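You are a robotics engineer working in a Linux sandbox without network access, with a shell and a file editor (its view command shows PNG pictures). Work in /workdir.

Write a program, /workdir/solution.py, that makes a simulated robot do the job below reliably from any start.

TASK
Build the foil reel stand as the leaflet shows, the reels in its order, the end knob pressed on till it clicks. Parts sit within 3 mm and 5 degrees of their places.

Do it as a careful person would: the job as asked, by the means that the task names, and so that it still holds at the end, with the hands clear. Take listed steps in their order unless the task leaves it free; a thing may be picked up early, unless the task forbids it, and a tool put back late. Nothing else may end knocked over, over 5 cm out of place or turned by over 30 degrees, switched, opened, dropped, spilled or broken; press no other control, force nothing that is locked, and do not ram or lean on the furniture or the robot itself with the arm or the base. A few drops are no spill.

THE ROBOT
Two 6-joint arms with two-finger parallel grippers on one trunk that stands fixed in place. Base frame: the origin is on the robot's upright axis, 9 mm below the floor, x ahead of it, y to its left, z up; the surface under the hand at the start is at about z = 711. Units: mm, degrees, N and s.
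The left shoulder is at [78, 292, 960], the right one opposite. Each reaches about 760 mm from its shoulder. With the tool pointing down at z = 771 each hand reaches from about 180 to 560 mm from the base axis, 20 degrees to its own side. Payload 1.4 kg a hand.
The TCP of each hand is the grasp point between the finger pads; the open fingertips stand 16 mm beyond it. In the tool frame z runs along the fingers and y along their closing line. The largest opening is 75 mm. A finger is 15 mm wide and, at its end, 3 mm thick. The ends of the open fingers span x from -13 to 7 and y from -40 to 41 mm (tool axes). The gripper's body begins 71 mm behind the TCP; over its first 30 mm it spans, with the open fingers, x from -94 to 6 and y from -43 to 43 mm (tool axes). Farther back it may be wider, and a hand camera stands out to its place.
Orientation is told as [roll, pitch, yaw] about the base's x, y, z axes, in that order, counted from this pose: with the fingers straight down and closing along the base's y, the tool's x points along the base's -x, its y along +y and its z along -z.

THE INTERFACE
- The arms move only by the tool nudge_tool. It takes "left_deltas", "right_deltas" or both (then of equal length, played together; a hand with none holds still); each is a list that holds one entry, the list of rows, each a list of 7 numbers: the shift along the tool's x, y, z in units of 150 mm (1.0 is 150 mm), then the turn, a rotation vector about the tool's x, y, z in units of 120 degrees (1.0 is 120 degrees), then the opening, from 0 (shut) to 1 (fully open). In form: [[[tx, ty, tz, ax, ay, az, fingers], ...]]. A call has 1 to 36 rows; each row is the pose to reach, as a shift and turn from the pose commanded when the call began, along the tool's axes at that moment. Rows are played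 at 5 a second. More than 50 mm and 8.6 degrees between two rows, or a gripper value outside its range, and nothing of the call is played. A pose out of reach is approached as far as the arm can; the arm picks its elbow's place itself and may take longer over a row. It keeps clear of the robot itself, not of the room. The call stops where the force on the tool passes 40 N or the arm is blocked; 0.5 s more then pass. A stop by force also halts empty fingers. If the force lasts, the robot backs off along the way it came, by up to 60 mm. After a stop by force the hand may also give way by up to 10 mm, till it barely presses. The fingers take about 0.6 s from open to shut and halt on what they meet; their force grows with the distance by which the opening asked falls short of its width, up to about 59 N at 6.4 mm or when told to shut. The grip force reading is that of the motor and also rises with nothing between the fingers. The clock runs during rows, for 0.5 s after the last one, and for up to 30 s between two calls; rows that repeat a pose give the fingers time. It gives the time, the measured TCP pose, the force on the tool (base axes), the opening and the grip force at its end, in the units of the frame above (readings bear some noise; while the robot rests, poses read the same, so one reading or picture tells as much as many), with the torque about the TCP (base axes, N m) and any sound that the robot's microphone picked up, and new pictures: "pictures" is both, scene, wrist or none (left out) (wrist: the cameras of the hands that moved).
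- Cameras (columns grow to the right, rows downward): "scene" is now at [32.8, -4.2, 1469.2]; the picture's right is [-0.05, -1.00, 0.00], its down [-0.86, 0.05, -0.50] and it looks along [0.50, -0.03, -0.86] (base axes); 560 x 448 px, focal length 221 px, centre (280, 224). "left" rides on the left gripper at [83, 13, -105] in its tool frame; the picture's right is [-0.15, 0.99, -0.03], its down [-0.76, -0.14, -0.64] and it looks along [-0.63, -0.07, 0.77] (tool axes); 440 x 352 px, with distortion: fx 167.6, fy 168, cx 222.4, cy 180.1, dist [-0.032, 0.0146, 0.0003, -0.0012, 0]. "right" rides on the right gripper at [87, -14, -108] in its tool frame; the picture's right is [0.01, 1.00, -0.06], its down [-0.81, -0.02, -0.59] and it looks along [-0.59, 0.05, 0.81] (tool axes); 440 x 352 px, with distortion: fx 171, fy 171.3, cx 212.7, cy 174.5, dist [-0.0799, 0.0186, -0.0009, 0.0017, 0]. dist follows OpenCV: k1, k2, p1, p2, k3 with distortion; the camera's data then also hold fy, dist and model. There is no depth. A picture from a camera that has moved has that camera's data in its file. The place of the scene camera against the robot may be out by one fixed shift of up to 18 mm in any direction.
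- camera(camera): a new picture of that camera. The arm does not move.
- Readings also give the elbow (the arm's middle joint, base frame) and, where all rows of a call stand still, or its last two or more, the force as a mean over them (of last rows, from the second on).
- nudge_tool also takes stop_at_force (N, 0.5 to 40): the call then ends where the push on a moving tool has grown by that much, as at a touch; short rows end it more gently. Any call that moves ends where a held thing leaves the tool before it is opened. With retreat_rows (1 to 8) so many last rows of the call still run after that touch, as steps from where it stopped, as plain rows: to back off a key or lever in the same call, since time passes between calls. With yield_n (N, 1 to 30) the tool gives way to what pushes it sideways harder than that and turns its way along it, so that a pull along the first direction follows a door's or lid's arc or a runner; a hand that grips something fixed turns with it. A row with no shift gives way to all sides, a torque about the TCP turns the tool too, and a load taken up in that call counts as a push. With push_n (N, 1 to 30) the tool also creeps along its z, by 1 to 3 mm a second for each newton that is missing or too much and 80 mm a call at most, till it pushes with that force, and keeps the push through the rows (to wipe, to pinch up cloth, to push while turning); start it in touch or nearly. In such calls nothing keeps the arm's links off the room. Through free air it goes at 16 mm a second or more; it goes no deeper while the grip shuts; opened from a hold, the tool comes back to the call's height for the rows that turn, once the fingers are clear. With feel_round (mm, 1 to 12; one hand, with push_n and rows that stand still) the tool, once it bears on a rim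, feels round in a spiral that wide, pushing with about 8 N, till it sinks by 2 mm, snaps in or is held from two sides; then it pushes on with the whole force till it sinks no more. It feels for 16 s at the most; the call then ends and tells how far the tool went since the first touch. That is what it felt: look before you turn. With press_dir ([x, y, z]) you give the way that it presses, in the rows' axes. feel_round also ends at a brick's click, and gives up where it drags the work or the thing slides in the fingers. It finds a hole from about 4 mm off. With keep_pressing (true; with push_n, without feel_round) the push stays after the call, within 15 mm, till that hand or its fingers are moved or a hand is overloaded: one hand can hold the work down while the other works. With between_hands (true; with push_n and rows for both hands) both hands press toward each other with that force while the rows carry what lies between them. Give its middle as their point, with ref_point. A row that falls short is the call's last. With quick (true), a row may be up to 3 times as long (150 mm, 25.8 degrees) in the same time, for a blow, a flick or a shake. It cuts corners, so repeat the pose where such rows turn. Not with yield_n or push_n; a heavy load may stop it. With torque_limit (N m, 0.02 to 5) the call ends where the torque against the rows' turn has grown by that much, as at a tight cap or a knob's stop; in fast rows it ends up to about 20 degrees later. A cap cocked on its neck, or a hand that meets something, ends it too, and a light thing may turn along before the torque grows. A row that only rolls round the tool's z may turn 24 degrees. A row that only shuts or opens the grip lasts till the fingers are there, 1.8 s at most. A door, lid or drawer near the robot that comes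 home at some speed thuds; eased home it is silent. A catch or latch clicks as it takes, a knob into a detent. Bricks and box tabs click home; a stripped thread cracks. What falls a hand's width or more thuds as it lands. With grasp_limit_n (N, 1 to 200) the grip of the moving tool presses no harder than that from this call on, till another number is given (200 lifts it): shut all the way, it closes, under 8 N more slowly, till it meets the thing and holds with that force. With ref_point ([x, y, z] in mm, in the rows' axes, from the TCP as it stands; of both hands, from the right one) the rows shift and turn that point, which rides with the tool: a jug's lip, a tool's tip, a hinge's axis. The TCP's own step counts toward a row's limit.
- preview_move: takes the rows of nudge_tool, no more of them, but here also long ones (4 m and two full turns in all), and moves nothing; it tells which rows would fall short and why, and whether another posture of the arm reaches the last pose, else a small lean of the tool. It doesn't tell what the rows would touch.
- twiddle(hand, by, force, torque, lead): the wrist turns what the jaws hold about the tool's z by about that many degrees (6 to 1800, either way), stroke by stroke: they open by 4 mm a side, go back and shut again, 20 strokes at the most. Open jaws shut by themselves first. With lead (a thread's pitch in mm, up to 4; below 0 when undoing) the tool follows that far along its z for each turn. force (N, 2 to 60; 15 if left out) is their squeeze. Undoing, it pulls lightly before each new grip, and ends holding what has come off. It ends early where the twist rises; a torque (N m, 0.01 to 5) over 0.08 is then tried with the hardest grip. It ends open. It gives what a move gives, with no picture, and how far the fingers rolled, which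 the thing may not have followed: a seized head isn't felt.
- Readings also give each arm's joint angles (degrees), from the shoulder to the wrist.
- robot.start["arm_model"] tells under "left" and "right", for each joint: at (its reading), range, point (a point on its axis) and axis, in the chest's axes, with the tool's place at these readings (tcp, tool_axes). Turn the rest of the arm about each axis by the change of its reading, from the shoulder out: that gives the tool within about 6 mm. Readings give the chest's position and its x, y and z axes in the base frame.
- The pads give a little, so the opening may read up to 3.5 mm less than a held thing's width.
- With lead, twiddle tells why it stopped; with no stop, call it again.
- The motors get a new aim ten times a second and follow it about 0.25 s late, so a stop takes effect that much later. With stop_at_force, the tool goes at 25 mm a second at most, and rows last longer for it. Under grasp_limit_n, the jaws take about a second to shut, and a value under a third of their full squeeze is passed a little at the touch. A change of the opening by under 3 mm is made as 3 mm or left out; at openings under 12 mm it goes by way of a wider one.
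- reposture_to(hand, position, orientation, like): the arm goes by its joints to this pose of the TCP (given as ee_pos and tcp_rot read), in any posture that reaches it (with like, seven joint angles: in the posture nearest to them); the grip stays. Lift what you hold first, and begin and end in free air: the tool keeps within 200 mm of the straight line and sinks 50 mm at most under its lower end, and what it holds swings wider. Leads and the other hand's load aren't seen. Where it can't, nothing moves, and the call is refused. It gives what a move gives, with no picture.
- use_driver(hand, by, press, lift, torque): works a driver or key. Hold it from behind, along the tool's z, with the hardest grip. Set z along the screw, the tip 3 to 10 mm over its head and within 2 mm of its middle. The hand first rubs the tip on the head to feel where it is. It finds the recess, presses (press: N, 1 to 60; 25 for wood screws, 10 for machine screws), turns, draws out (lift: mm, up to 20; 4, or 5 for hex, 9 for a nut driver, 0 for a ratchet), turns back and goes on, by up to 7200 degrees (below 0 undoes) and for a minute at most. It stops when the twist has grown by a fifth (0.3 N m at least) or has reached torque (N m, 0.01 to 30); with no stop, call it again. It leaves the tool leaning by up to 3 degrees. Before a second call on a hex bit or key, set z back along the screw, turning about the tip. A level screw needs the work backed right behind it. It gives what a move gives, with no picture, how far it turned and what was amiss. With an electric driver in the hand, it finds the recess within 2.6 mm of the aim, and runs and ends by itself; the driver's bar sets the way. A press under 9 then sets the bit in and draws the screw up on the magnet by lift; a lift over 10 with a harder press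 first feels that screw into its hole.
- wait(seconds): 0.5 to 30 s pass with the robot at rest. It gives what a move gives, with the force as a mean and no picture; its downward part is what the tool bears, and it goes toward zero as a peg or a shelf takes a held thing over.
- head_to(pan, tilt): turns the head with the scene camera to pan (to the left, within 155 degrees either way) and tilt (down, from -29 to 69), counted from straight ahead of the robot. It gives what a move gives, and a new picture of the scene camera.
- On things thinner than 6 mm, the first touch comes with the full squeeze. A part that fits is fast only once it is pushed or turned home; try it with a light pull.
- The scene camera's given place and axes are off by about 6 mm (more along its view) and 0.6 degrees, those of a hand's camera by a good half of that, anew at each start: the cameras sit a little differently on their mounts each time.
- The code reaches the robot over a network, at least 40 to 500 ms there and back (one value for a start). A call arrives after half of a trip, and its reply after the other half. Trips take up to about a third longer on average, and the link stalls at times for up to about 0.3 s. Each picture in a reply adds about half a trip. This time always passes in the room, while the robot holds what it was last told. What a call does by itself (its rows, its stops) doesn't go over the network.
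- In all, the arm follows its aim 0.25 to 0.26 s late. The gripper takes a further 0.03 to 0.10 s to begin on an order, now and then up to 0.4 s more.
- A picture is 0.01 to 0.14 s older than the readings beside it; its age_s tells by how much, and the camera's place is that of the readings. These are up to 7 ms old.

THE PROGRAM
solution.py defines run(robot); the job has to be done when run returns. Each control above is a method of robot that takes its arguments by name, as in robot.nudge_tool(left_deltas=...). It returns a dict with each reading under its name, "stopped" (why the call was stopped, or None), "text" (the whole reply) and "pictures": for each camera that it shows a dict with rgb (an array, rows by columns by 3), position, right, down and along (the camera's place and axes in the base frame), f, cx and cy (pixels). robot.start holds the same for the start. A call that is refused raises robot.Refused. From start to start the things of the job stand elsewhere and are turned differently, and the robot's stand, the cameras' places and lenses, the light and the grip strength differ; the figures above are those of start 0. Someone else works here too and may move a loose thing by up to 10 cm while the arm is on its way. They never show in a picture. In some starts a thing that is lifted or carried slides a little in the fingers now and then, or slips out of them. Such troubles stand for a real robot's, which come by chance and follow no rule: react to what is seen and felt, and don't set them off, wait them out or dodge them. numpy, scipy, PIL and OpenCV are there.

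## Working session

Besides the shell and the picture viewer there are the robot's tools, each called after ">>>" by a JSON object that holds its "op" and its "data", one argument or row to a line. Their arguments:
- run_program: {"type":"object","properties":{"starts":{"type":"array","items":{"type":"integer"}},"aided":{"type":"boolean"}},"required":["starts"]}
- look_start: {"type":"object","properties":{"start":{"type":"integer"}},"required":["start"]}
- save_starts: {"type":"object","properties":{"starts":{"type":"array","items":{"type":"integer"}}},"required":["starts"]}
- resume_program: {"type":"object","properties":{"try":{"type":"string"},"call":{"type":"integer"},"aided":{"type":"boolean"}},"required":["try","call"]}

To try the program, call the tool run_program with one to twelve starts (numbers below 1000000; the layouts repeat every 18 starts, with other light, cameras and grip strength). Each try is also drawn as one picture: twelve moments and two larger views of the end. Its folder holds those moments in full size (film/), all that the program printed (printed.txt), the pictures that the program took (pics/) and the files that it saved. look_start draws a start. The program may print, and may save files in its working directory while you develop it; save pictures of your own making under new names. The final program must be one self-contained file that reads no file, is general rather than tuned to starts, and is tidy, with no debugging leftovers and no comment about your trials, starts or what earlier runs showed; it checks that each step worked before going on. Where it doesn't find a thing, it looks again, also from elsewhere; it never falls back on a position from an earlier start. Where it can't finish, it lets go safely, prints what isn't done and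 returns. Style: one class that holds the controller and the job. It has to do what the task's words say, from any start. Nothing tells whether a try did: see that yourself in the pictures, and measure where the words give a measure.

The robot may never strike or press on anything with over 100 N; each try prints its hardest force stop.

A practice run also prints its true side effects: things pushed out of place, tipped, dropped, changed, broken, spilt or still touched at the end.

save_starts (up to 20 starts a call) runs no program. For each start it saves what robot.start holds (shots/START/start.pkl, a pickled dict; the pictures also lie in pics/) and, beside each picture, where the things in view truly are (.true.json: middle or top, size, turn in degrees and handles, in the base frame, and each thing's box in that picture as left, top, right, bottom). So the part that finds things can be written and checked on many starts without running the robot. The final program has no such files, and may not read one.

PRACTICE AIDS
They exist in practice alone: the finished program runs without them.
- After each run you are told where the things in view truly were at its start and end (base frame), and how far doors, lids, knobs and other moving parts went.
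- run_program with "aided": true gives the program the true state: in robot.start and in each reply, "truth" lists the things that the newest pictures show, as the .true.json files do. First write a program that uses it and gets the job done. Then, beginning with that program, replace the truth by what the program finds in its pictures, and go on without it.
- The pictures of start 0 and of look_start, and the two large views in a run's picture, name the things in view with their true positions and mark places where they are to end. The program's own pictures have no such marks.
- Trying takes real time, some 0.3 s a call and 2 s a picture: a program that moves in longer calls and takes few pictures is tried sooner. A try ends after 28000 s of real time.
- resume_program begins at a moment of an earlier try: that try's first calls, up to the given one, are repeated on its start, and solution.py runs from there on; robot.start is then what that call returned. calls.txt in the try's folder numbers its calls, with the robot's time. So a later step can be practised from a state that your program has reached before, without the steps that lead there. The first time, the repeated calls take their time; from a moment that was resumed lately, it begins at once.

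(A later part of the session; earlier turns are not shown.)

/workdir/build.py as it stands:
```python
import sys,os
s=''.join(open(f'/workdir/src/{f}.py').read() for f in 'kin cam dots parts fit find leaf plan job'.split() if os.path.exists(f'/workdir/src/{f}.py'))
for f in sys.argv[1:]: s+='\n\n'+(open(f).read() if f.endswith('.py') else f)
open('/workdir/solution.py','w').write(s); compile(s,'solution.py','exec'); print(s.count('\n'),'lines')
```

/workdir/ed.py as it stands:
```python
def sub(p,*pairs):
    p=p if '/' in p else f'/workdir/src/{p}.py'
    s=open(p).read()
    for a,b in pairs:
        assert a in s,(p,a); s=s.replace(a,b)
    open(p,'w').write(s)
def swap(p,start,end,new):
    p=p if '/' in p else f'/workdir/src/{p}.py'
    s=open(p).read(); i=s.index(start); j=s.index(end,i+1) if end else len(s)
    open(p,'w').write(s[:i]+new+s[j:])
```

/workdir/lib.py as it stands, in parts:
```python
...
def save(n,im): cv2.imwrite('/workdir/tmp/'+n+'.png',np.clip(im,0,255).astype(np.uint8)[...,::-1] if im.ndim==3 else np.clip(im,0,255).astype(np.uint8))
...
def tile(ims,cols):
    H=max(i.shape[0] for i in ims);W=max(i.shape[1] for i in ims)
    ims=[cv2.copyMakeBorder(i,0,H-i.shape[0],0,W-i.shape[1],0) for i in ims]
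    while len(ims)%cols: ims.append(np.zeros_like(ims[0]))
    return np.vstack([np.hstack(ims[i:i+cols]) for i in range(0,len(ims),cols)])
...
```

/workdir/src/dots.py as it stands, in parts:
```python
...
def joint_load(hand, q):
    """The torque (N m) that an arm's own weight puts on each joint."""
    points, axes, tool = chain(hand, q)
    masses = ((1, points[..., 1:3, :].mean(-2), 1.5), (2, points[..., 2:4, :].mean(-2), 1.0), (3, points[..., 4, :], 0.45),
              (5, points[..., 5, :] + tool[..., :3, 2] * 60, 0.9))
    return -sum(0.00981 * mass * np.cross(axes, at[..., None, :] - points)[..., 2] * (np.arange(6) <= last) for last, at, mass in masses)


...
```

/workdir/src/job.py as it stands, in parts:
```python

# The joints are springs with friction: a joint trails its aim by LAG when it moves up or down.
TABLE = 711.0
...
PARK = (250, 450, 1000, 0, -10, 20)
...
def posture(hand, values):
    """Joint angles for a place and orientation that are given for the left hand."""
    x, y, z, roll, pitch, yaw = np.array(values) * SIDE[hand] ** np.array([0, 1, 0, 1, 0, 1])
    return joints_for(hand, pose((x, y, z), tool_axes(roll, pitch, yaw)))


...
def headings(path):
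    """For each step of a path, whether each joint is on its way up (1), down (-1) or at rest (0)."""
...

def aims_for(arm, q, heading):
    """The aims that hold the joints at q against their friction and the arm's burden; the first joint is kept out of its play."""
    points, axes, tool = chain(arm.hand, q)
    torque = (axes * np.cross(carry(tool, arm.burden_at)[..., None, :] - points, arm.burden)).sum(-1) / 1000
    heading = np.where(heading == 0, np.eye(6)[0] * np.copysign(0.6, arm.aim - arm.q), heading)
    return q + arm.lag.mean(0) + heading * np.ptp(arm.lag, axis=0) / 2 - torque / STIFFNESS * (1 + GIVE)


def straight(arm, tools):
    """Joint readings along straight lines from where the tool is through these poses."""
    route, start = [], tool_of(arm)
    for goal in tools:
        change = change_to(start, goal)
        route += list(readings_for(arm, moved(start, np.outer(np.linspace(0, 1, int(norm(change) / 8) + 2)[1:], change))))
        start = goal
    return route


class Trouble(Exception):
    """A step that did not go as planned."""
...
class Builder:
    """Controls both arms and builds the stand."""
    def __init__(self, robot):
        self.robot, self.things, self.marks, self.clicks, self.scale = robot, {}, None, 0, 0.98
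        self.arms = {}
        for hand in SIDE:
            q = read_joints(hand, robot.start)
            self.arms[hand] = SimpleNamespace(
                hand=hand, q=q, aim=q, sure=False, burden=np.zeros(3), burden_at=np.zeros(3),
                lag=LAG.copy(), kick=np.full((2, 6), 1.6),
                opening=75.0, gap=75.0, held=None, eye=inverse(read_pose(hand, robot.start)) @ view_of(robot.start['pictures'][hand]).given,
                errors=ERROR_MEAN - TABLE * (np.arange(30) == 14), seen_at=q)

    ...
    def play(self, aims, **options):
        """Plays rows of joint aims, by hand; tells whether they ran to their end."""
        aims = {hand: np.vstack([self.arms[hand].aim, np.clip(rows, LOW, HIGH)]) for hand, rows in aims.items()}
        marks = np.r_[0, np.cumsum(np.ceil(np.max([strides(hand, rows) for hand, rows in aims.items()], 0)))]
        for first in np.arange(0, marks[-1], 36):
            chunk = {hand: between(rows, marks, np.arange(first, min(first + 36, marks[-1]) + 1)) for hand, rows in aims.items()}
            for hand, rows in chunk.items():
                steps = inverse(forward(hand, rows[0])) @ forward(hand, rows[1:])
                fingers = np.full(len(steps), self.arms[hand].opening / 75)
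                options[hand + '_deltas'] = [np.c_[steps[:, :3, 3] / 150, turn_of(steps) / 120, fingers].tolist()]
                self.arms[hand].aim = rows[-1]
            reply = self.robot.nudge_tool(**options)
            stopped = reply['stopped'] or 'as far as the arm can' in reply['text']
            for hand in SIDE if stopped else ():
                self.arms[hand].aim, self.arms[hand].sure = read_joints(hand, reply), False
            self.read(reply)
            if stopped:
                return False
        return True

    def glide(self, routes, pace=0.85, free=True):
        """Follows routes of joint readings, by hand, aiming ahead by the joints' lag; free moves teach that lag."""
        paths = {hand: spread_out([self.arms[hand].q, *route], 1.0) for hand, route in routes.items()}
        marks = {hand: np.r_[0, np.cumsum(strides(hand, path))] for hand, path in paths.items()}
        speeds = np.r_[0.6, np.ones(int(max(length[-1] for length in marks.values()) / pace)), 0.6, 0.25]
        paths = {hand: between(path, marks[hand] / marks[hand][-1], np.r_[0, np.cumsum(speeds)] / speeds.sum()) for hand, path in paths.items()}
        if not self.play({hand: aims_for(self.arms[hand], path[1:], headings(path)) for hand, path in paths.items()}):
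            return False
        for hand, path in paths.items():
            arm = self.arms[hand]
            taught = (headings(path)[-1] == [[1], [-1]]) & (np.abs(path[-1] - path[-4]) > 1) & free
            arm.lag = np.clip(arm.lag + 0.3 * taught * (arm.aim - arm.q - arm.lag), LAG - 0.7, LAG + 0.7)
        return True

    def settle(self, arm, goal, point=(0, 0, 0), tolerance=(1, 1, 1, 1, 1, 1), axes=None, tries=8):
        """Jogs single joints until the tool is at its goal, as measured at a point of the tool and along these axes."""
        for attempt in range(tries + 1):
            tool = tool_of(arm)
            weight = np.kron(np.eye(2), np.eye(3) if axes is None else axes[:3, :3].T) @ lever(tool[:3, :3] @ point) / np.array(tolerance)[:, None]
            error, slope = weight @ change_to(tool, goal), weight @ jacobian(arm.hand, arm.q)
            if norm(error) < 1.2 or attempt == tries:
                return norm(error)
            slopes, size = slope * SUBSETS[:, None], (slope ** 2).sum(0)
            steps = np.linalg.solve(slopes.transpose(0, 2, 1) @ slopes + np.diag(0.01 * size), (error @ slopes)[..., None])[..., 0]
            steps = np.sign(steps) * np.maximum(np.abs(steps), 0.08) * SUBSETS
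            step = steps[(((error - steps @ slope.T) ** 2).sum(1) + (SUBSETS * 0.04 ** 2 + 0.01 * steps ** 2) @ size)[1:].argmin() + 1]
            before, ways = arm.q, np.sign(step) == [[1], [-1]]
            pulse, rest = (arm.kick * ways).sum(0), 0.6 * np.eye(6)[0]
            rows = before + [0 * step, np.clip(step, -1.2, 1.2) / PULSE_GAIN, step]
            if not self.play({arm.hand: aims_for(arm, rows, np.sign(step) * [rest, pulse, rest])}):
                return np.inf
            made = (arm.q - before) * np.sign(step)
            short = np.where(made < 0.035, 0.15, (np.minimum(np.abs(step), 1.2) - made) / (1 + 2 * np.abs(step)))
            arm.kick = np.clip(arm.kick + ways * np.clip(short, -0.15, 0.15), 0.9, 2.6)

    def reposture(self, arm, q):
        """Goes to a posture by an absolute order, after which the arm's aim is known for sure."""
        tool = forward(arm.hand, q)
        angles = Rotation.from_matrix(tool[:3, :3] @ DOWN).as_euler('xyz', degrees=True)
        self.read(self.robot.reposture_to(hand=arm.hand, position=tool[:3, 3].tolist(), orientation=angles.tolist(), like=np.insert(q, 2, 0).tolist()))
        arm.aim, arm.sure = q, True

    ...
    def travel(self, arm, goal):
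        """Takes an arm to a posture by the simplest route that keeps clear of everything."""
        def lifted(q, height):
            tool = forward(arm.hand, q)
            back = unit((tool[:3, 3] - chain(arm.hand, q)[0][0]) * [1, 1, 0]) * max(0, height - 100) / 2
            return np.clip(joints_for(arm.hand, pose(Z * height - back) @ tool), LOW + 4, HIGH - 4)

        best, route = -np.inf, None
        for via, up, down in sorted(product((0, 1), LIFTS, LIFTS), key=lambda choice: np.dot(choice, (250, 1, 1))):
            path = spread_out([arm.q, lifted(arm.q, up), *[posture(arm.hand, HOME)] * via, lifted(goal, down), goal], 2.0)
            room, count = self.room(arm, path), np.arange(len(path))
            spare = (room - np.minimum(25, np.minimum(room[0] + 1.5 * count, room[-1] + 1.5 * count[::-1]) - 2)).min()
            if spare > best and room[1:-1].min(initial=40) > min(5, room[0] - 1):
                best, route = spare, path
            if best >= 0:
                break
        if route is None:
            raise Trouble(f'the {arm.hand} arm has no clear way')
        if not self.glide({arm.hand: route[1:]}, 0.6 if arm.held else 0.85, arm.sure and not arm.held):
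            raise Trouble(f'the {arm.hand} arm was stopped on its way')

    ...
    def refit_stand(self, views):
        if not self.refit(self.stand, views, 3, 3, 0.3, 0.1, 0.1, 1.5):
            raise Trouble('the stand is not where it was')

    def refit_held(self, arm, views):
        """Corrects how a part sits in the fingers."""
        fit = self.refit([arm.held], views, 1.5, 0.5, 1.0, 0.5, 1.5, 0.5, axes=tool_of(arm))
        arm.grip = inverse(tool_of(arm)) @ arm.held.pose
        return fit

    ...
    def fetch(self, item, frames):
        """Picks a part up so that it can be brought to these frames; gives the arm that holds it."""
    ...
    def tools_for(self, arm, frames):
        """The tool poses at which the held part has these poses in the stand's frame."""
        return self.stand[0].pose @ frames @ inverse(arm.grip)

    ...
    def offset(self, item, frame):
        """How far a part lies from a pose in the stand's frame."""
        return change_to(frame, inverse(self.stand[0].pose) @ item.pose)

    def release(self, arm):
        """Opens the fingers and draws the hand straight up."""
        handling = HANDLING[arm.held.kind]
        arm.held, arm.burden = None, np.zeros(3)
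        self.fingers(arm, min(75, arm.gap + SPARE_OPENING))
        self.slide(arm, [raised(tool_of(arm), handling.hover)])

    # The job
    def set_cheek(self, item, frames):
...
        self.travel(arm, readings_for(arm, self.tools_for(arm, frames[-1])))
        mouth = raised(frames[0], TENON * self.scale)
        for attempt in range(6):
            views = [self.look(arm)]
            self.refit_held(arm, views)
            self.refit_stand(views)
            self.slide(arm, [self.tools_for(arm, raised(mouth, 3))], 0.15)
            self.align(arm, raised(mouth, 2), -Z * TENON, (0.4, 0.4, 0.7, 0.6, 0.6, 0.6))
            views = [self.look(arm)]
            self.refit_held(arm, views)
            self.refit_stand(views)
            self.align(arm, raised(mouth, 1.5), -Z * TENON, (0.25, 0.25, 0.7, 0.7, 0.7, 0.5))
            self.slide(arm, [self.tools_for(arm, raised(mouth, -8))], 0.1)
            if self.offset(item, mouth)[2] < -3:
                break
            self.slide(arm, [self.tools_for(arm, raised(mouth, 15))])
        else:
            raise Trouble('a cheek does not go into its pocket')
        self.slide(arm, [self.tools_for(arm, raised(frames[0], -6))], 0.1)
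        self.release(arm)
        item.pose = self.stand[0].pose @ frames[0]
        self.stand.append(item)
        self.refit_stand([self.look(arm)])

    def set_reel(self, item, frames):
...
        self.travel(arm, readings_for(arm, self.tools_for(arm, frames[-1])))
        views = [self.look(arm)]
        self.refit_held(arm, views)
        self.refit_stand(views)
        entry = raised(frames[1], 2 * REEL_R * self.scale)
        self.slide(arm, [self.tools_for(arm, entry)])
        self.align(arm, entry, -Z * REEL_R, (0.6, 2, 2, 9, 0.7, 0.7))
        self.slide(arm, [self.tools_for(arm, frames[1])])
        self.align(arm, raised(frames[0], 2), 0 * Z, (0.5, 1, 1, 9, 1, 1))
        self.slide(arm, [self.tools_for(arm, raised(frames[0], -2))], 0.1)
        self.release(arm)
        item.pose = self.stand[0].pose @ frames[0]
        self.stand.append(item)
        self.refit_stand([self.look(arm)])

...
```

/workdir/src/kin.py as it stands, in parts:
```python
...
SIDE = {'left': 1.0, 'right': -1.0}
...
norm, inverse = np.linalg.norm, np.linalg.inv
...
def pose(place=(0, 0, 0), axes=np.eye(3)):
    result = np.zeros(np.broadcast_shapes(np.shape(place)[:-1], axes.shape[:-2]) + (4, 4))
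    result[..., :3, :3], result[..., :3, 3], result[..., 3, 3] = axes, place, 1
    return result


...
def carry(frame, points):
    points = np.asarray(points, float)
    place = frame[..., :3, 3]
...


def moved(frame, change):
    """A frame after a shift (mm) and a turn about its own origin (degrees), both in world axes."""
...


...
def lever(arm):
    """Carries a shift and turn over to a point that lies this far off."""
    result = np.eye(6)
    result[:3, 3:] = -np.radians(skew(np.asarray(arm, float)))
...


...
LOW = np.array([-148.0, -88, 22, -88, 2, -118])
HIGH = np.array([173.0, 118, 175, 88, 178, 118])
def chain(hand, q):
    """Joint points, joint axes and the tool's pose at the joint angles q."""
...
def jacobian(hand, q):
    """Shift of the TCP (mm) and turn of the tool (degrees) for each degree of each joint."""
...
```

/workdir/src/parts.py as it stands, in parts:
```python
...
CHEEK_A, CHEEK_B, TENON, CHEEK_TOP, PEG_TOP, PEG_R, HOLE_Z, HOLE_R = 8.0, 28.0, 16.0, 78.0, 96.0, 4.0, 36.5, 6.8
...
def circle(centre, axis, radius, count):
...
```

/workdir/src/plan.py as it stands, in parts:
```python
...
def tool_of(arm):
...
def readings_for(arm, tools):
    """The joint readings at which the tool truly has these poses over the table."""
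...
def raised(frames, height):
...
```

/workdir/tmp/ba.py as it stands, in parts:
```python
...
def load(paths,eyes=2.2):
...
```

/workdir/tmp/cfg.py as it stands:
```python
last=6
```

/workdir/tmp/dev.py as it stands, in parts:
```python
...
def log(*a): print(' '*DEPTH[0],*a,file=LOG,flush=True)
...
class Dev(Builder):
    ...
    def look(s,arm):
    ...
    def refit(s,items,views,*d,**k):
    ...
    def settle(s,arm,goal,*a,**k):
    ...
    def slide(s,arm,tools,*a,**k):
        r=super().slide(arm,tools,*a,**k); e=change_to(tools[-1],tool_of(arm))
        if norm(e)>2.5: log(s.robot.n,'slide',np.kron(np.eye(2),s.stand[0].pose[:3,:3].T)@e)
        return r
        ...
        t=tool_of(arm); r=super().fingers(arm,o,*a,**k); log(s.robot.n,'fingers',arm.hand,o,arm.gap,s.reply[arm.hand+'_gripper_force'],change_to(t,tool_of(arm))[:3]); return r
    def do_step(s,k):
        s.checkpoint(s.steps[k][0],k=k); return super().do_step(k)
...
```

```bash
cd /workdir && ./lg
```

```text
runs/017_start17
 26 fit leaflet 0.98/142 [0.4 2.1 -2.1 0.2 -0.1 -0.3]
 order (['copper', 'silver', 'red', 'dark'], np.float64(0.19135759109781963))
 28 look right 35 [-1.9 -1.7 -1 -0.2 0.1 -0.2]
 28 fit leaflet 0.96/272 [-0.1 -0.2 0.5 -0.1 0.1 0.1]
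 order (['copper', 'silver', 'red', 'dark'], np.float64(0.3915268514358119))
 30 fit leaflet 0.95/344 [-0.4 -0.6 0.7 0 0.2 0.2]
 order (['copper', 'silver', 'red', 'dark'], np.float64(0.5633879785926382))
 ['copper', 'dark', 'red', 'silver'] 0.953
 == CK 30 base t 73.8
 32 fit base 1.00/330 [0 0.2 0.7 0 0 0 ]
 33 settle [-0.5 0.3 -0.1 -0.1 0.4 0.4] 0 ->1.0
 34 fingers right 0 45.6 53.4 [0.3 -0.2 0.3]
 35 slide [1.2 -1.4 -7 -0.5 -0.3 -0.1]
 37 slide [0.3 2.2 4.2 0.4 0.1 -0.5]
 38 fingers right 60.6 60.7 0.0 [0.9 0.9 0.5]
 39 slide [1 -0.4 -3.1 -0.5 -0.4 0 ]
 40 fit base 1.00/323 [-0.1 2.4 0.9 0 0 0 ]
 == CK 40 cheek 1 t 93.6
 43 fit cheek 0.99/76 [-0.1 -0.2 0.5 0 0 0.3]
 46 settle [2.1 -0.9 0.6 0 -0.4 -0.2] 2 ->0.7
 47 fingers left 0 14.6 52.6 [0.1 0.1 0 ]
 48 slide [0.2 0.3 -3.3 0.1 -0.1 0 ]
 50 fit cheek 1.00/72 [-3.1 -0.7 1.7 0.3 -1.4 -0.4]
 50 fit base 0.96/220 [-0.1 0 -0.6 -0.1 0 0.1]
 51 slide [2.9 1.5 4 0.4 -0.7 -0.2]
 59 settle [-1.5 2.9 -5 0.7 0.4 0.2] 8 ->0.7
 60 fit cheek 0.98/65 [-0.2 -0.1 0.3 0.1 -0.7 -0.1]
 60 fit base 0.98/258 [0.4 0 -0.6 0 0 -0.1]
 68 settle [-0.6 -0.9 -1.5 0.1 0.8 -0.2] 8 ->2.7
 69 slide [0 0.1 6.2 0.4 -0.3 0.1]
 70 slide [-1.1 -0.5 -8.6 -0.1 0.5 0.1]
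 71 fit cheek 0.97/68 [0 0.1 -0.1 -0.1 -0.1 0 ]
 71 fit base 0.98/265 [-0.2 0.2 0.1 0 0.1 0.1]
 76 settle [0.2 0.2 -1.7 -0.1 0.2 0 ] 4 ->0.9
 77 fit cheek 0.96/71 [0 0 0 0 0.1 -0.1]
 77 fit base 0.97/256 [-0.1 -0.1 -0.2 0 0 0 ]
 79 settle [0.1 0.5 -0.9 0.1 0.1 -0.4] 2 ->0.7
 80 slide [2.5 1.7 9 0.6 -0.3 -0.5]
 81 slide [-0.6 -0.7 -8.1 0 0.2 0.2]
 82 fit cheek 0.98/68 [0 0.1 0 0 -0.2 0 ]
 82 fit base 0.97/256 [0.2 0.1 -0.1 0 0 0 ]
 83 slide [4.2 2.2 6.3 0.9 -0.9 0.1]
 90 settle [-2.2 4.2 -7.3 0.9 0.9 -0.1] 7 ->1.0
 91 fit cheek 0.96/68 [-0.3 -0.2 0 0.1 -0.1 -0.1]
 91 fit base 0.96/265 [-3.1 -1.7 0.3 0 0 -0.2]
 99 settle [-1.7 3.2 0.2 0.2 0.5 -0.1] 8 ->3.4
 100 slide [0.6 0.3 4.8 0.3 0.2 0.1]
 101 slide [0.8 0.3 7.1 0.2 0.3 0 ]
 102 fingers left 29.6 29.6 0.2 [0.5 -0.4 -2.2]
 103 slide [-1 -0.5 -9.4 -0.5 0.6 0 ]
 104 fit base 0.98/226 [0.3 -0.2 0.1 0 0 0.1]
 == CK 104 cheek 2 t 179.4
 106 fit cheek 1.00/52 [0.1 -0.1 0.1 0 0 0.3]
 111 settle [-0.9 0.5 -1 -0.2 0.5 0.2] 4 ->33.5
 112 fingers left 0 14.6 52.6 [-0.8 7.5 -0.8]
 113 slide [-0.9 -1.2 -6.4 -0.7 0.5 0 ]
 115 fit cheek 0.96/52 [-1.7 0.1 0.1 -0.4 -0.4 0 ]
 115 fit base 0.92/308 [-0.9 -0.3 0.6 0 0 -0.1]
 116 slide [2.1 0.3 3.1 0.5 -0.2 -0.1]
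 124 settle [-0.3 2.1 -4 0.2 0.5 0.1] 8 ->2.6
 125 fit cheek 1.00/44 [0.3 -0.1 0.1 0.1 0.3 -0.1]
 125 fit base 0.92/357 [0.3 0.2 0 0 0 0 ]
 132 settle [-0.1 -1.5 -0.5 0 -0.6 -0.3] 7 ->1.0
 133 slide [1.2 2 7.9 0 -0.3 -0.2]
 134 slide [-1.4 0.4 -5.4 -0.5 0.4 -0.1]
 135 fit cheek 1.00/50 [-0.2 -0.1 0.1 0.1 -0.2 -0.1]
 135 fit base 0.92/349 [-0.2 0 0.2 0 0 0 ]
 136 slide [0.7 2.9 2 0.1 0 -0.1]
 140 settle [-2.9 0.7 -3 0 0.1 0.1] 4 ->1.2
 141 fit cheek 0.99/46 [0.1 0 0.1 0 0.2 0 ]
 141 fit base 0.91/363 [-0.1 -0.2 0 0 0 0 ]
 149 settle [-1.3 0.8 -0.6 0.1 -0.6 0 ] 8 ->1.8
 151 slide [-0.8 0.5 5.3 -0.2 0 0.1]
 152 fingers left 29.4 29.4 0.0 [1.5 -1.1 -0.4]
 153 slide [0.4 0.1 -6.1 -0.4 0.3 0 ]
 154 fit base 0.93/305 [0 0.1 0.1 0 -0.1 -0.1]
 == CK 154 copper t 244.6
 156 fit copper 0.81/103 [0.4 0.1 -0.4 0 0 -1 ]
 157 settle [0.2 -0.6 0.3 0.3 -0.1 -0.4] 0 ->1.0
 158 fingers left 0 53.4 15.5 [0.5 0.5 -0.4]
 161 fit copper 0.81/171 [-1.2 -0.2 0.5 0 -0.4 0.1]
 161 fit base 0.97/220 [0 0 0.2 -0.1 -0.1 0 ]
 162 slide [1.5 1.7 3.2 0.6 -0.4 0.2]
 164 settle [-1.7 1.5 -3.2 0.4 0.6 -0.2] 2 ->0.4
 165 slide [1.8 1.4 3.1 0.2 -0.5 0.1]
 169 settle [-1.4 8.5 -4.9 0.5 0.2 -0.1] 4 ->0.9
 171 fingers left 68.4 68.3 0.0 [0.9 -0.4 -0.3]
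 172 slide [-1.4 -1.5 -6.7 -0.6 0.5 -0.1]
 173 fit base 0.75/396 [-3.7 0.3 -0.2 -0.1 0 0.1]
 == CK 173 dark t 276.1
 176 fit dark 0.91/168 [-0.9 -0.2 -0.4 0 0 0.2]
 177 slide [-1.1 -0.9 2 0 0.2 -0.2]
 181 settle [0.9 -1.1 -2 -0.2 0 0.2] 4 ->1.1
 182 fingers right 0 53.4 13.6 [0.4 -0.1 0 ]
 183 slide [2.9 -0.7 -8.8 -0.4 -0.9 0 ]
 185 fit dark 0.72/160 [-0.7 0.2 -1.7 0 -0.6 -0.1]
 185 fit base 0.98/274 [0.6 -0.3 0.1 0.1 0 0 ]
 188 settle [-0.9 1.2 1.1 0.2 0 0.3] 2 ->1.0
 193 settle [0.7 -5.5 -0.9 0 -0.2 0.3] 4 ->0.6
 195 fingers right 68.4 68.4 0.1 [0 0.2 0.1]
 196 slide [0.9 -0.8 -4.3 -0.5 -0.3 -0.1]
 197 fit base 0.93/496 [1.7 0.6 -0.4 0 0.1 0 ]
 == CK 197 red t 318.5
 199 fit red 1.00/157 [-0.4 0.3 -0.8 0 0 0.4]
 204 settle [1.9 1 0.8 0.3 -0.3 0 ] 4 ->0.9
 205 fingers right 0 53.4 14.4 [0.6 0.2 0 ]
 206 slide [2.2 -0.7 -4.9 -0.3 -0.6 0 ]
 208 fit red 0.95/166 [-1.9 0.4 -1.3 0 -0.4 0.2]
 208 fit base 0.90/285 [-0.1 -0.4 0.2 0 0 0.1]
 209 slide [0 2.6 0 0.5 0.3 0.2]
 210 settle [-2.6 0 0 -0.3 0.5 -0.2] 1 ->0.7
 217 settle [-0.1 -6.2 -1.1 -0.1 -0.1 0.2] 6 ->0.9
 219 fingers right 68.4 68.3 0.0 [0 -0.1 -0.1]
 220 slide [1.2 -0.9 -4.3 -0.6 -0.4 -0.1]
 221 fit base 0.77/542 [0.4 0.4 0.2 -0.1 0.1 -0.1]
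 == CK 221 silver t 353.7
 224 fit silver 0.91/109 [0.2 0.1 -0.4 0 0 0.1]
 225 settle [-0.2 0.2 -0.6 0 0.1 0.5] 0 ->1.0
 226 fingers left 0 53.4 14.6 [0.8 -0.3 -0.3]
 229 fit silver 0.78/142 [0 -0.1 1 0 -0.4 -0.2]
 229 fit base 0.75/334 [-1.2 -0.2 0.4 -0.1 -0.1 0.1]
 230 slide [1.5 3.7 5.1 0.5 -0.7 0.2]
 237 settle [-3.7 1.5 -5.1 0.7 0.5 -0.2] 7 ->0.9
 238 slide [4.7 3.3 7.3 1.4 -0.8 -0.3]
 246 settle [-3.3 4.7 -9.1 0.8 1.4 0.3] 8 ->3.1
 247 slide [1.5 0.5 4.3 0 -0.6 0 ]
 248 fingers left 67.5 67.5 0.0 [0.4 0.2 0.2]
 249 slide [-0.9 -0.7 -7.6 -0.6 0.6 0 ]
 250 fit base 0.68/494 [0.2 0.1 -0.2 0 -0.1 -0.1]
 == CK 250 end t 401.1
```

```bash
cd /workdir && cat > tmp/e4.py <<'E'
import pickle
def run(robot):
    b=Builder(robot); rng=np.random.default_rng(0); log=[]
    b.glide({hand: [posture(hand, PARK)] for hand in SIDE}, free=False)
    for hand, arm in b.arms.items(): b.reposture(arm, posture(hand, PARK))
    op=b.play
    def play(aims,**o):
        q={h:(a.q,a.aim) for h,a in b.arms.items()}; r=op(aims,**o); log.extend((h,tag,*q[h],np.array(aims[h]),b.arms[h].q) for h in aims); return r
    b.play=play
    for k in range(22):
        Q={}
        for h in SIDE:
            while True:
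                v=rng.uniform((300,170,880,-35,-40,-100),(570,300,900,35,15,60)); q=posture(h,v)
                if (q>LOW+22).all() and (q<HIGH-15).all(): break
            Q[h]=[q]
        tag=.85; b.glide(Q,free=False)
        for i in range(8):
            tag=rng.choice([.08,.15,.25,.5])
            b.glide({h:straight(a,[moved(tool_of(SimpleNamespace(**{**vars(a),'q':Q[h][0]})),np.r_[rng.uniform(-18,18,3),0,0,0])]) for h,a in b.arms.items()},tag,free=False)
            if i%4==0: tag=0; b.play({h:[a.aim]*8 for h,a in b.arms.items()})
    pickle.dump(log,open('log.pkl','wb')); print([a.sure for a in b.arms.values()])
E
python3 build.py tmp/e4.py
```

```text
1520 lines
```

>>> {"op": "run_program", "data": {
  "starts": [10,13]
}}

```text
start 10: the program ran to its end; ended at 505 s after 245 calls; force stops 0; side effects: none; picture: runs/018_start10/film.png
truly, at the start (base frame, mm): reel stand base middle [610.0, -89.0, 716.0], turned 98.0 degrees; stand cheek middle [584.0, 259.0, 758.0], turned -85.0 degrees; stand cheek middle [589.0, 195.0, 758.0], turned -85.0 degrees; copper foil reel middle [437.0, 163.0, 734.0], turned 165.0 degrees; silver foil reel middle [426.0, 287.0, 734.0], turned 164.0 degrees; red foil reel middle [442.0, 101.0, 734.0], turned 79.0 degrees; dark foil reel middle [431.0, 225.0, 734.0], turned 165.0 degrees; steel spindle middle [441.0, -235.0, 721.0], turned 4.0 degrees; top bar middle [508.0, -253.0, 710.0], turned 98.0 degrees; blue end knob middle [423.0, -33.0, 718.0], turned -85.0 degrees
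truly, at the end (base frame, mm): reel stand base middle [610.0, -89.0, 716.0], turned 98.0 degrees; stand cheek middle [584.0, 259.0, 758.0], turned -85.0 degrees; stand cheek middle [589.0, 195.0, 758.0], turned -85.0 degrees; copper foil reel middle [437.0, 163.0, 734.0], turned 165.0 degrees; silver foil reel middle [426.0, 287.0, 734.0], turned 164.0 degrees; red foil reel middle [442.0, 101.0, 734.0], turned 79.0 degrees; dark foil reel middle [431.0, 225.0, 734.0], turned 165.0 degrees; steel spindle middle [441.0, -235.0, 721.0], turned 4.0 degrees; top bar middle [508.0, -253.0, 710.0], turned 98.0 degrees; blue end knob middle [423.0, -33.0, 718.0], turned -85.0 degrees; leaflet middle [813.0, -54.0, 845.0], turned -84.0 degrees
[True, True]

start 13: the program ran to its end; ended at 502 s after 245 calls; force stops 0; side effects: none; picture: runs/018_start13/film.png
truly, at the start (base frame, mm): reel stand base middle [572.0, -132.0, 726.0], turned -11.0 degrees; stand cheek middle [576.0, 202.0, 770.0], turned -87.0 degrees; stand cheek middle [580.0, 134.0, 770.0], turned -87.0 degrees; red foil reel middle [429.0, 48.0, 745.0], turned 102.0 degrees; silver foil reel middle [420.0, 233.0, 745.0], turned 90.0 degrees; copper foil reel middle [426.0, 109.0, 745.0], turned 102.0 degrees; dark foil reel middle [423.0, 171.0, 745.0], turned 102.0 degrees; steel spindle middle [415.0, -289.0, 732.0], turned -4.0 degrees; top bar middle [345.0, -189.0, 720.0], turned 85.0 degrees; blue end knob middle [405.0, -86.0, 728.0], turned 93.0 degrees
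truly, at the end (base frame, mm): reel stand base middle [572.0, -132.0, 726.0], turned -11.0 degrees; stand cheek middle [576.0, 202.0, 770.0], turned -87.0 degrees; stand cheek middle [580.0, 134.0, 770.0], turned -87.0 degrees; red foil reel middle [429.0, 48.0, 745.0], turned 102.0 degrees; silver foil reel middle [420.0, 233.0, 745.0], turned 90.0 degrees; copper foil reel middle [426.0, 109.0, 745.0], turned 102.0 degrees; dark foil reel middle [423.0, 171.0, 745.0], turned 102.0 degrees; steel spindle middle [415.0, -289.0, 732.0], turned -4.0 degrees; top bar middle [345.0, -189.0, 720.0], turned 85.0 degrees; blue end knob middle [405.0, -86.0, 728.0], turned 93.0 degrees; leaflet middle [831.0, -13.0, 852.0], turned -87.0 degrees
[True, True]
```

```bash
cd /workdir && cat > tmp/t.py <<'E'
from lib import *
ims=[]
for s in (10,13):
  L=pickle.load(open(f'runs/018_start{s}/log.pkl','rb'))
  for h in SIDE:
    print(s,h,'creep',np.abs([l[5]-l[2] for l in L if l[0]==h and l[1]==0]).mean(0))
    M=[l for l in L if l[0]==h and l[1]>0]; q=np.array([l[5] for l in M]); lag=np.array([l[4][-1]-l[5] for l in M]); mv=q-np.array([l[2] for l in M]); G=joint_load(h,q); tag=np.array([l[1] for l in M])
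    v=np.array([l[4][-1]-l[4][-2] for l in M])*4
    for j in range(6):
        im=np.full((220,250,3),255,np.uint8); ok=(np.abs(mv[:,j])>.5)&(np.sign(mv[:,j])==np.sign(v[:,j])); sg=np.sign(mv[ok,j]); g=G[ok,j]; sp=np.abs(v[ok,j]); y=lag[ok,j]
        for yy in (-2,-1,0,1,2): cv2.line(im,(0,110-yy*45),(250,110-yy*45),(200,200,200))
        for a,b,c in zip((g-g.min())/(np.ptp(g)+1e-9) if j not in(0,5) else np.minimum(sp/3,1),y,np.minimum(sp/2,1)): cv2.circle(im,(int(10+230*a),int(110-45*b)),2,(int(255*c),0,int(255-255*c)),-1)
        cv2.rectangle(im,(0,0),(249,219),0); ims.append(im)
        A=np.c_[np.ones(len(g)),sg,g,sg*np.abs(g),sg*np.exp(-sp/1.0)]; c=np.linalg.lstsq(A,y,rcond=1e-4)[0]
        if h=='left' or s==10: print('  ',j,c.round(3),'res %.2f'%(y-A@c).std(),'G',g.min().round(1),g.max().round(1))
save('a',tile(ims,6))
E
./py tmp/t.py
```

```text
10 left creep [0.02 0.04 0.04 0.07 0.02 0.05]
   0 [ 0.02  0.7   0.    0.   -0.07] res 0.11 G -0.0 -0.0
   1 [-0.3   0.76  0.01  0.13 -0.12] res 0.15 G 3.0 10.7
   2 [-0.2   0.75 -0.    0.1  -0.12] res 0.27 G 4.1 5.3
   3 [ 0.02  1.63  0.06  0.36 -0.62] res 0.34 G -0.2 0.9
   4 [-0.01  1.38 -0.08  0.53 -0.34] res 0.15 G -0.3 0.4
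   5 [ 0.05  1.17  0.   -0.   -0.35] res 0.18 G -0.0 0.0
10 right creep [0.01 0.02 0.03 0.06 0.02 0.03]
   0 [ 0.    0.6   0.    0.   -0.01] res 0.11 G -0.0 -0.0
   1 [-0.17  0.65 -0.02  0.13 -0.1 ] res 0.19 G 0.7 11.5
   2 [-0.15  0.6   0.01  0.12 -0.23] res 0.33 G 3.9 5.4
   3 [-0.06  1.23 -0.05  0.4  -0.3 ] res 0.29 G -0.3 1.0
   4 [ 0.01  1.49 -0.44 -0.03 -0.4 ] res 0.17 G -0.4 0.3
   5 [-0.04  1.07  0.    0.   -0.33] res 0.18 G -0.0 0.0
13 left creep [0.02 0.02 0.02 0.07 0.03 0.07]
   0 [ 0.04  0.68  0.    0.   -0.07] res 0.10 G -0.0 -0.0
   1 [-0.29  0.81 -0.01  0.13 -0.17] res 0.15 G 3.0 10.7
   2 [ 0.62  0.83 -0.14  0.07 -0.19] res 0.27 G 4.1 5.3
   3 [-0.16  1.44 -0.02  0.23 -0.56] res 0.25 G -0.2 0.9
   4 [ 0.    1.43 -0.03  0.15 -0.4 ] res 0.12 G -0.3 0.4
   5 [ 0.03  1.07 -0.    0.   -0.37] res 0.15 G -0.0 0.0
13 right creep [0.01 0.03 0.06 0.08 0.02 0.03]
```

View /workdir/tmp/a.png

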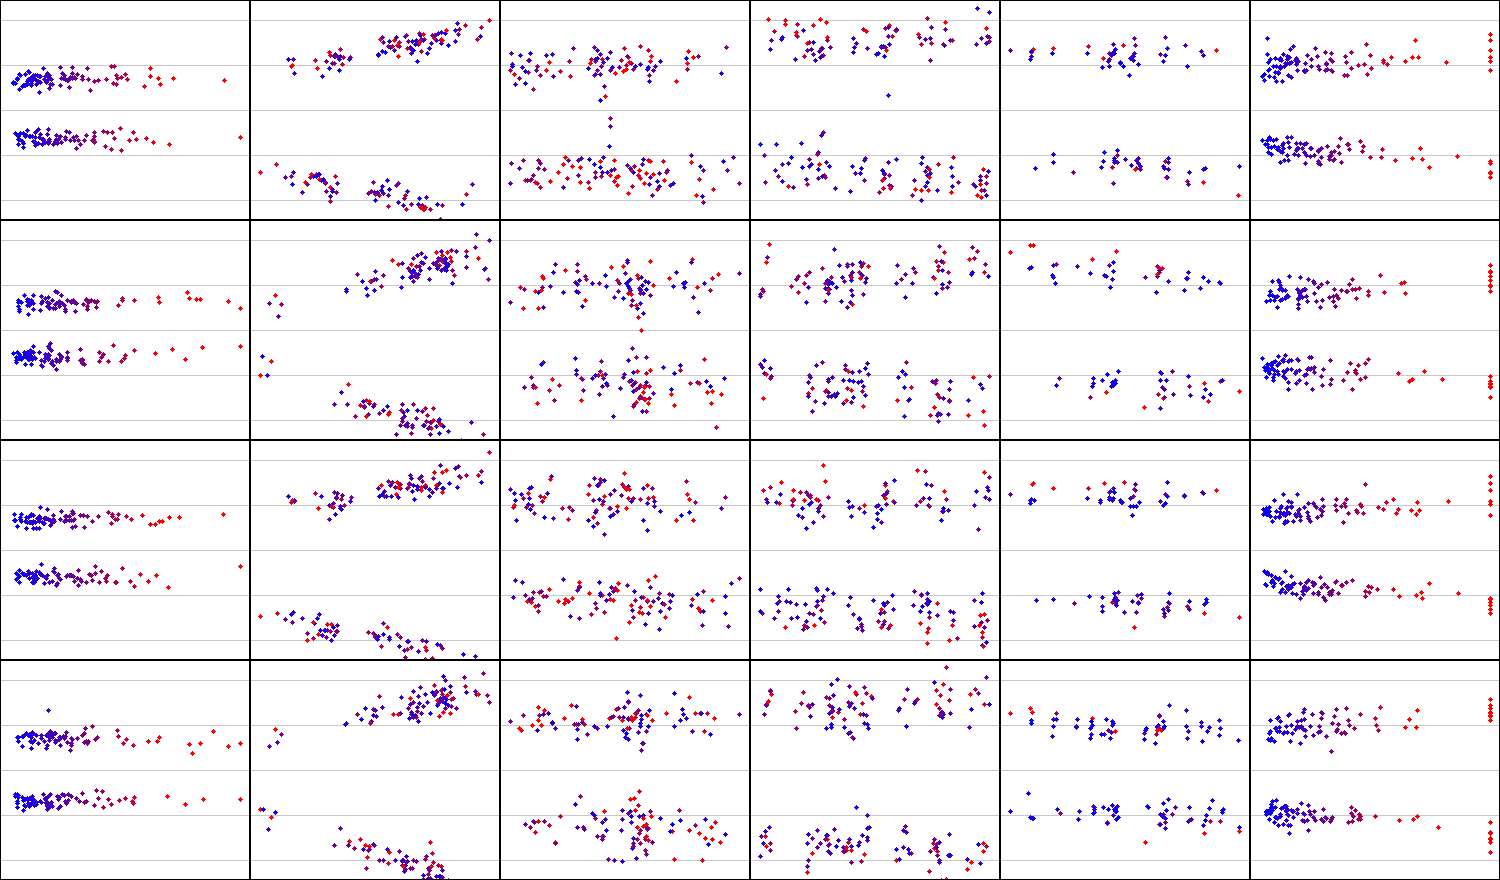

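```bash
cd /workdir && cat > tmp/t.py <<'E'
from lib import *
R=[];F=[];C=[];Q=[]
for s in (10,13):
  L=pickle.load(open(f'runs/018_start{s}/log.pkl','rb'))
  for h in SIDE:
    M=[l for l in L if l[0]==h and l[1]>0]; q=np.array([l[5] for l in M]); lag=np.array([l[4][-1]-l[5] for l in M]); mv=q-np.array([l[2] for l in M]); G=joint_load(h,q); tag=np.array([l[1] for l in M])
    v=np.array([l[4][-1]-l[4][-2] for l in M])*4; n=np.array([len(l[4]) for l in M]); prev=np.sign([l[3]-l[2] for l in M])
    ok=(np.abs(mv)>.5)&(np.sign(mv)==np.sign(v)); sg=np.sign(mv)
    r=np.where(ok,lag-sg*np.abs(G)*[0,.13,.11,.35,.35,0]-[0,-.3,-.15,0,0,0],np.nan); a=np.nanmean(r*sg,0); print(s,h,a,np.nanmean(r-a*sg,0)); r=r-a*sg
    R.append(r); F.append(np.c_[sg,v,prev,n,tag,mv]); Q.append(q); C+=[jacobian(h,a)@np.nan_to_num(b) for a,b in zip(q,r)]
R=np.vstack(R);F=np.vstack(F);C=np.array(C);Q=np.vstack(Q); print(np.ma.corrcoef(np.ma.masked_invalid(R).T).data); print('cart',C.std(0))
for lo,hi in((3,3),(4,5),(6,8),(9,14),(15,99)):
    m=(F[:,18]>=lo)&(F[:,18]<=hi)&(F[:,19]<.8); print('rows',lo,m.sum(),np.nanmean(R[m]*F[m,:6],0),np.nanstd(R[m]*F[m,:6],0),C[m].std(0)[:3])
m=F[:,19]>.8; print('fast',np.nanmean(R[m]*F[m,:6],0),np.nanstd(R[m]*F[m,:6],0),C[m].std(0)[:3])
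for j in (1,2,3):
    m=np.isfinite(R[:,j]); A=np.c_[F[:,1:4],np.tanh(F[:,7:10]/1.5),F[:,13:16]][m]; c=np.linalg.lstsq(A,R[m,j],rcond=None)[0]; print(j,c,R[m,j].std().round(2),(R[m,j]-A@c).std().round(2))
E
./py tmp/t.py
```

```text
10 left [0.67 0.69 0.68 1.34 1.2  0.99] [ 0.02  0.04 -0.08  0.05 -0.02  0.05]
10 right [0.6  0.62 0.57 1.1  1.22 0.9 ] [ 0.   -0.04  0.05 -0.07  0.   -0.03]
13 left [0.64 0.71 0.59 1.14 1.16 0.88] [ 0.04 -0.05  0.14 -0.15 -0.01  0.03]
13 right [0.69 0.73 0.69 1.44 0.92 1.03] [ 0.   -0.04  0.06 -0.15 -0.03 -0.01]
[[ 1.   -0.05  0.06 -0.    0.49  0.44]
 [-0.05  1.   -0.73  0.48  0.   -0.03]
 [ 0.06 -0.73  1.   -0.69 -0.01  0.01]
 [-0.    0.48 -0.69  1.    0.06  0.02]
 [ 0.49  0.   -0.01  0.06  1.    0.45]
 [ 0.44 -0.03  0.01  0.02  0.45  1.  ]]
cart [1.1  0.69 1.02 0.14 0.27 0.16]
rows 3 46 [-0.03 -0.   -0.01  0.01  0.02 -0.02] [0.11 0.16 0.33 0.29 0.15 0.13] [1.18 0.66 1.22]
rows 4 332 [ 0.01  0.   -0.01  0.01 -0.02 -0.01] [0.12 0.19 0.29 0.32 0.21 0.17] [1.03 0.71 0.93]
rows 6 194 [ 0.    0.02 -0.02 -0.06 -0.08 -0.06] [0.11 0.17 0.31 0.36 0.16 0.19] [1.32 0.65 1.18]
rows 9 126 [-0.01 -0.03  0.02 -0.01 -0.09 -0.06] [0.09 0.2  0.37 0.37 0.15 0.17] [0.9  0.59 0.93]
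rows 15 6 [-0.04  0.03  0.24 -0.07 -0.06  0.1 ] [0.12 0.31 0.2  0.25 0.16 0.28] [0.62 0.38 1.13]
fast [-0.01 -0.01  0.03  0.12  0.14  0.22] [0.11 0.16 0.23 0.28 0.19 0.23] [1.04 0.83 0.92]
1 [-0.05 -0.04 -0.01  0.19  0.16  0.09  0.03  0.02  0.  ] 0.18 0.18
2 [ 0.01 -0.04  0.01 -0.16 -0.02 -0.08 -0.06 -0.01 -0.02] 0.3 0.29
3 [-0.06 -0.06 -0.2   0.21  0.15  0.44  0.04 -0.02 -0.01] 0.33 0.3
```

```bash
cd /workdir && python3 - <<'E'
from ed import *
swap('job','# The joints are springs','PARK =','''# The joints are springs with friction. A joint trails its aim by LAG degrees, and by LAG_PER_LOAD more for each N m that it bears;
# it hangs DROOP beyond it. Its gear twists by the share GIVE of that, and the first one has PLAY.
# A short pulse of KICK times the lag just breaks it loose.
TABLE = 711.0
STIFFNESS = np.radians([80.0, 80, 80, 10, 10, 10])
LAG = np.array([0.65, 0.69, 0.63, 1.25, 1.12, 0.95])
LAG_PER_LOAD = np.array([0.13, 0.13, 0.11, 0.35, 0.35, 0.35])
DROOP = np.array([0, 0.3, 0.12, 0.08, 0, 0])
GIVE = np.array([0.05, 0.05, 0.03, 0.075, 0.085, 0.075])
PLAY = 0.16
KICK = np.array([1.5, 1.6, 1.55, 1.3, 1.4, 1.25])
PULSE_GAIN, LONGEST_PULSE = 0.5, 0.5
SUBSETS = np.array([row for row in product((0, 1), repeat=6) if 0 < sum(row) <= 4])
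''')
swap('job','def aims_for','def straight','''def aims_for(arm, q, heading):
    """The aims that hold the joints at q against their friction and the arm's burden; the first joint is kept out of its play."""
    points, axes, tool = chain(arm.hand, q)
    torque = (axes * np.cross(carry(tool, arm.burden_at)[..., None, :] - points, arm.burden)).sum(-1) / 1000
    heading = np.where(heading == 0, np.eye(6)[0] * np.copysign(0.6, arm.aim - arm.q), heading)
    return q - DROOP + heading * (arm.lag + LAG_PER_LOAD * np.abs(joint_load(arm.hand, q) + torque)) - torque / STIFFNESS * (1 + GIVE)


''')
swap('job',"            taught = ","        return True\n\n    def settle","""            taught = headings(path)[-1] * (np.abs(path[-1] - path[-4]) > 0.5) * (free and arm.sure and not arm.held)
            arm.lag = np.clip(arm.lag + 0.1 * taught * np.clip(path[-1] - arm.q, -0.5, 0.5), 0.6 * LAG, 1.5 * LAG)
""")
swap('job',"            step = steps[(((","    def reposture","""            step = steps[(((error - steps @ slope.T) ** 2).sum(1) + (SUBSETS * 0.04 ** 2 + 0.01 * steps ** 2) @ size).argmin()]
            before, short, rest = arm.q, np.abs(step) < LONGEST_PULSE, 0.6 * np.eye(6)[0]
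            rows = before + step * [np.zeros(6), np.where(short, 1 / PULSE_GAIN, 1), np.ones(6)]
            if not self.play({arm.hand: aims_for(arm, rows, np.sign(step) * [rest, np.where(short, arm.kick, 1), np.where(short, rest, 1)])}):
                raise Trouble(f'the {arm.hand} arm was stopped')
            made = (arm.q - before) * np.sign(step)
            missing = np.where(made < 0.035, 0.1, np.clip(0.5 * (np.abs(step) - made), -0.12, 0.08))
            arm.kick = np.clip(arm.kick + missing * short * (step != 0), 0.7 * KICK, 1.3 * KICK)

""")
sub('job',("kick=np.full((2, 6), 1.6)","kick=KICK"),("lag=LAG.copy()","lag=LAG"),(", 0.6 if arm.held else 0.85, arm.sure and not arm.held)",", 0.6 if arm.held else 0.85)"),
("pace=0.85, free=True","pace=0.85"),("(free and arm.sure","(arm.sure"),(", free=False",""),("; free moves teach that lag",", which an empty hand's moves teach"))
swap('job','    def set_cheek','    def set_reel','''    def press_down(self, arm, frame, force):
        """Lowers the held part to a pose in the stand's frame, pressing with about this force if it gets there."""
        self.slide(arm, [self.tools_for(arm, frame)], 0.15)
        weight, arm.burden = arm.burden, arm.burden + force * Z
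        self.play({arm.hand: [aims_for(arm, arm.q, np.eye(6)[1])] * 2})
        arm.burden = weight

    def add_to_stand(self, arm, frame):
        """Lets go of a part that is in its seat, and sees how it sits."""
        item = arm.held
        self.release(arm)
        item.pose = self.stand[0].pose @ frame
        views = [self.look(arm)]
        self.refit_stand(views)
        item.pose = self.stand[0].pose @ frame
        self.refit([item], views, 2, 0.5, 1, 0.5, 1, 1, axes=item.pose)
        self.stand.append(item)

    def set_cheek(self, item, frames):
        """Lines the tenon up with the arc on which the shoulder alone lowers it, so that no other joint can spoil the aim."""
        arm = self.fetch(item, self.stand[0].pose @ frames)
        self.travel(arm, readings_for(arm, self.tools_for(arm, frames[-1])))
        mouth = raised(frames[0], TENON * self.scale)
        for _ in range(6):
            for height, tolerance in ((4.0, 1.0), (2.5, 0.25)):
                views = [self.look(arm)]
                self.refit_held(arm, views)
                self.refit_stand(views)
                tool = self.tools_for(arm, mouth)
                point = carry(arm.grip, -Z * TENON * self.scale)
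                arc = lever(tool[:3, :3] @ point) @ jacobian(arm.hand, readings_for(arm, tool))[:, 1]
                start = moved(tool, arc * height / arc[2])
                if tolerance == 1:
                    self.slide(arm, [start], 0.15)
                across = np.eye(3) - np.outer(arc[:3] / arc[2] - Z, Z)
                self.settle(arm, start, point, (tolerance, tolerance, 1, 0.7, 0.7, 0.5), across.T, 12)
            self.play({arm.hand: aims_for(arm, arm.q + np.outer([0.3, 0.6, 0.9, 1.2], np.eye(6)[1]), np.eye(6)[1])})
            if self.offset(item, mouth)[2] < -3:
                break
            self.slide(arm, [self.tools_for(arm, raised(mouth, 15))])
        else:
            raise Trouble('a cheek does not go into its pocket')
        base = self.stand[0]
        drag = pose((carry(item.pose, -Z * TENON * self.scale) - (base.pose @ frames[0])[:3, 3]) * [1, 1, 0])
        for part in self.stand:
            part.pose = drag @ part.pose
        self.press_down(arm, frames[0], 3)
        self.offset(item, frames[0])
        self.add_to_stand(arm, frames[0])

''')
sub('job',('''        self.release(arm)
        item.pose = self.stand[0].pose @ frames[0]
        self.stand.append(item)
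        self.refit_stand([self.look(arm)])
''','''        self.add_to_stand(arm, frames[0])
'''))
sub('/workdir/tmp/dev.py',("    def do_step","    def offset(s,item,f):\n        r=super().offset(item,f); log(s.robot.n,'offset',item.kind,r); return r\n    def do_step"),("norm(e)>2.5","norm(e)>3"))
E
./py vw.py 017 3 500 50:cheek_1 60:cheek_1 60r:cheek_1 104:cheek_1 161:copper 250:silver
```

```text
(no output)
```

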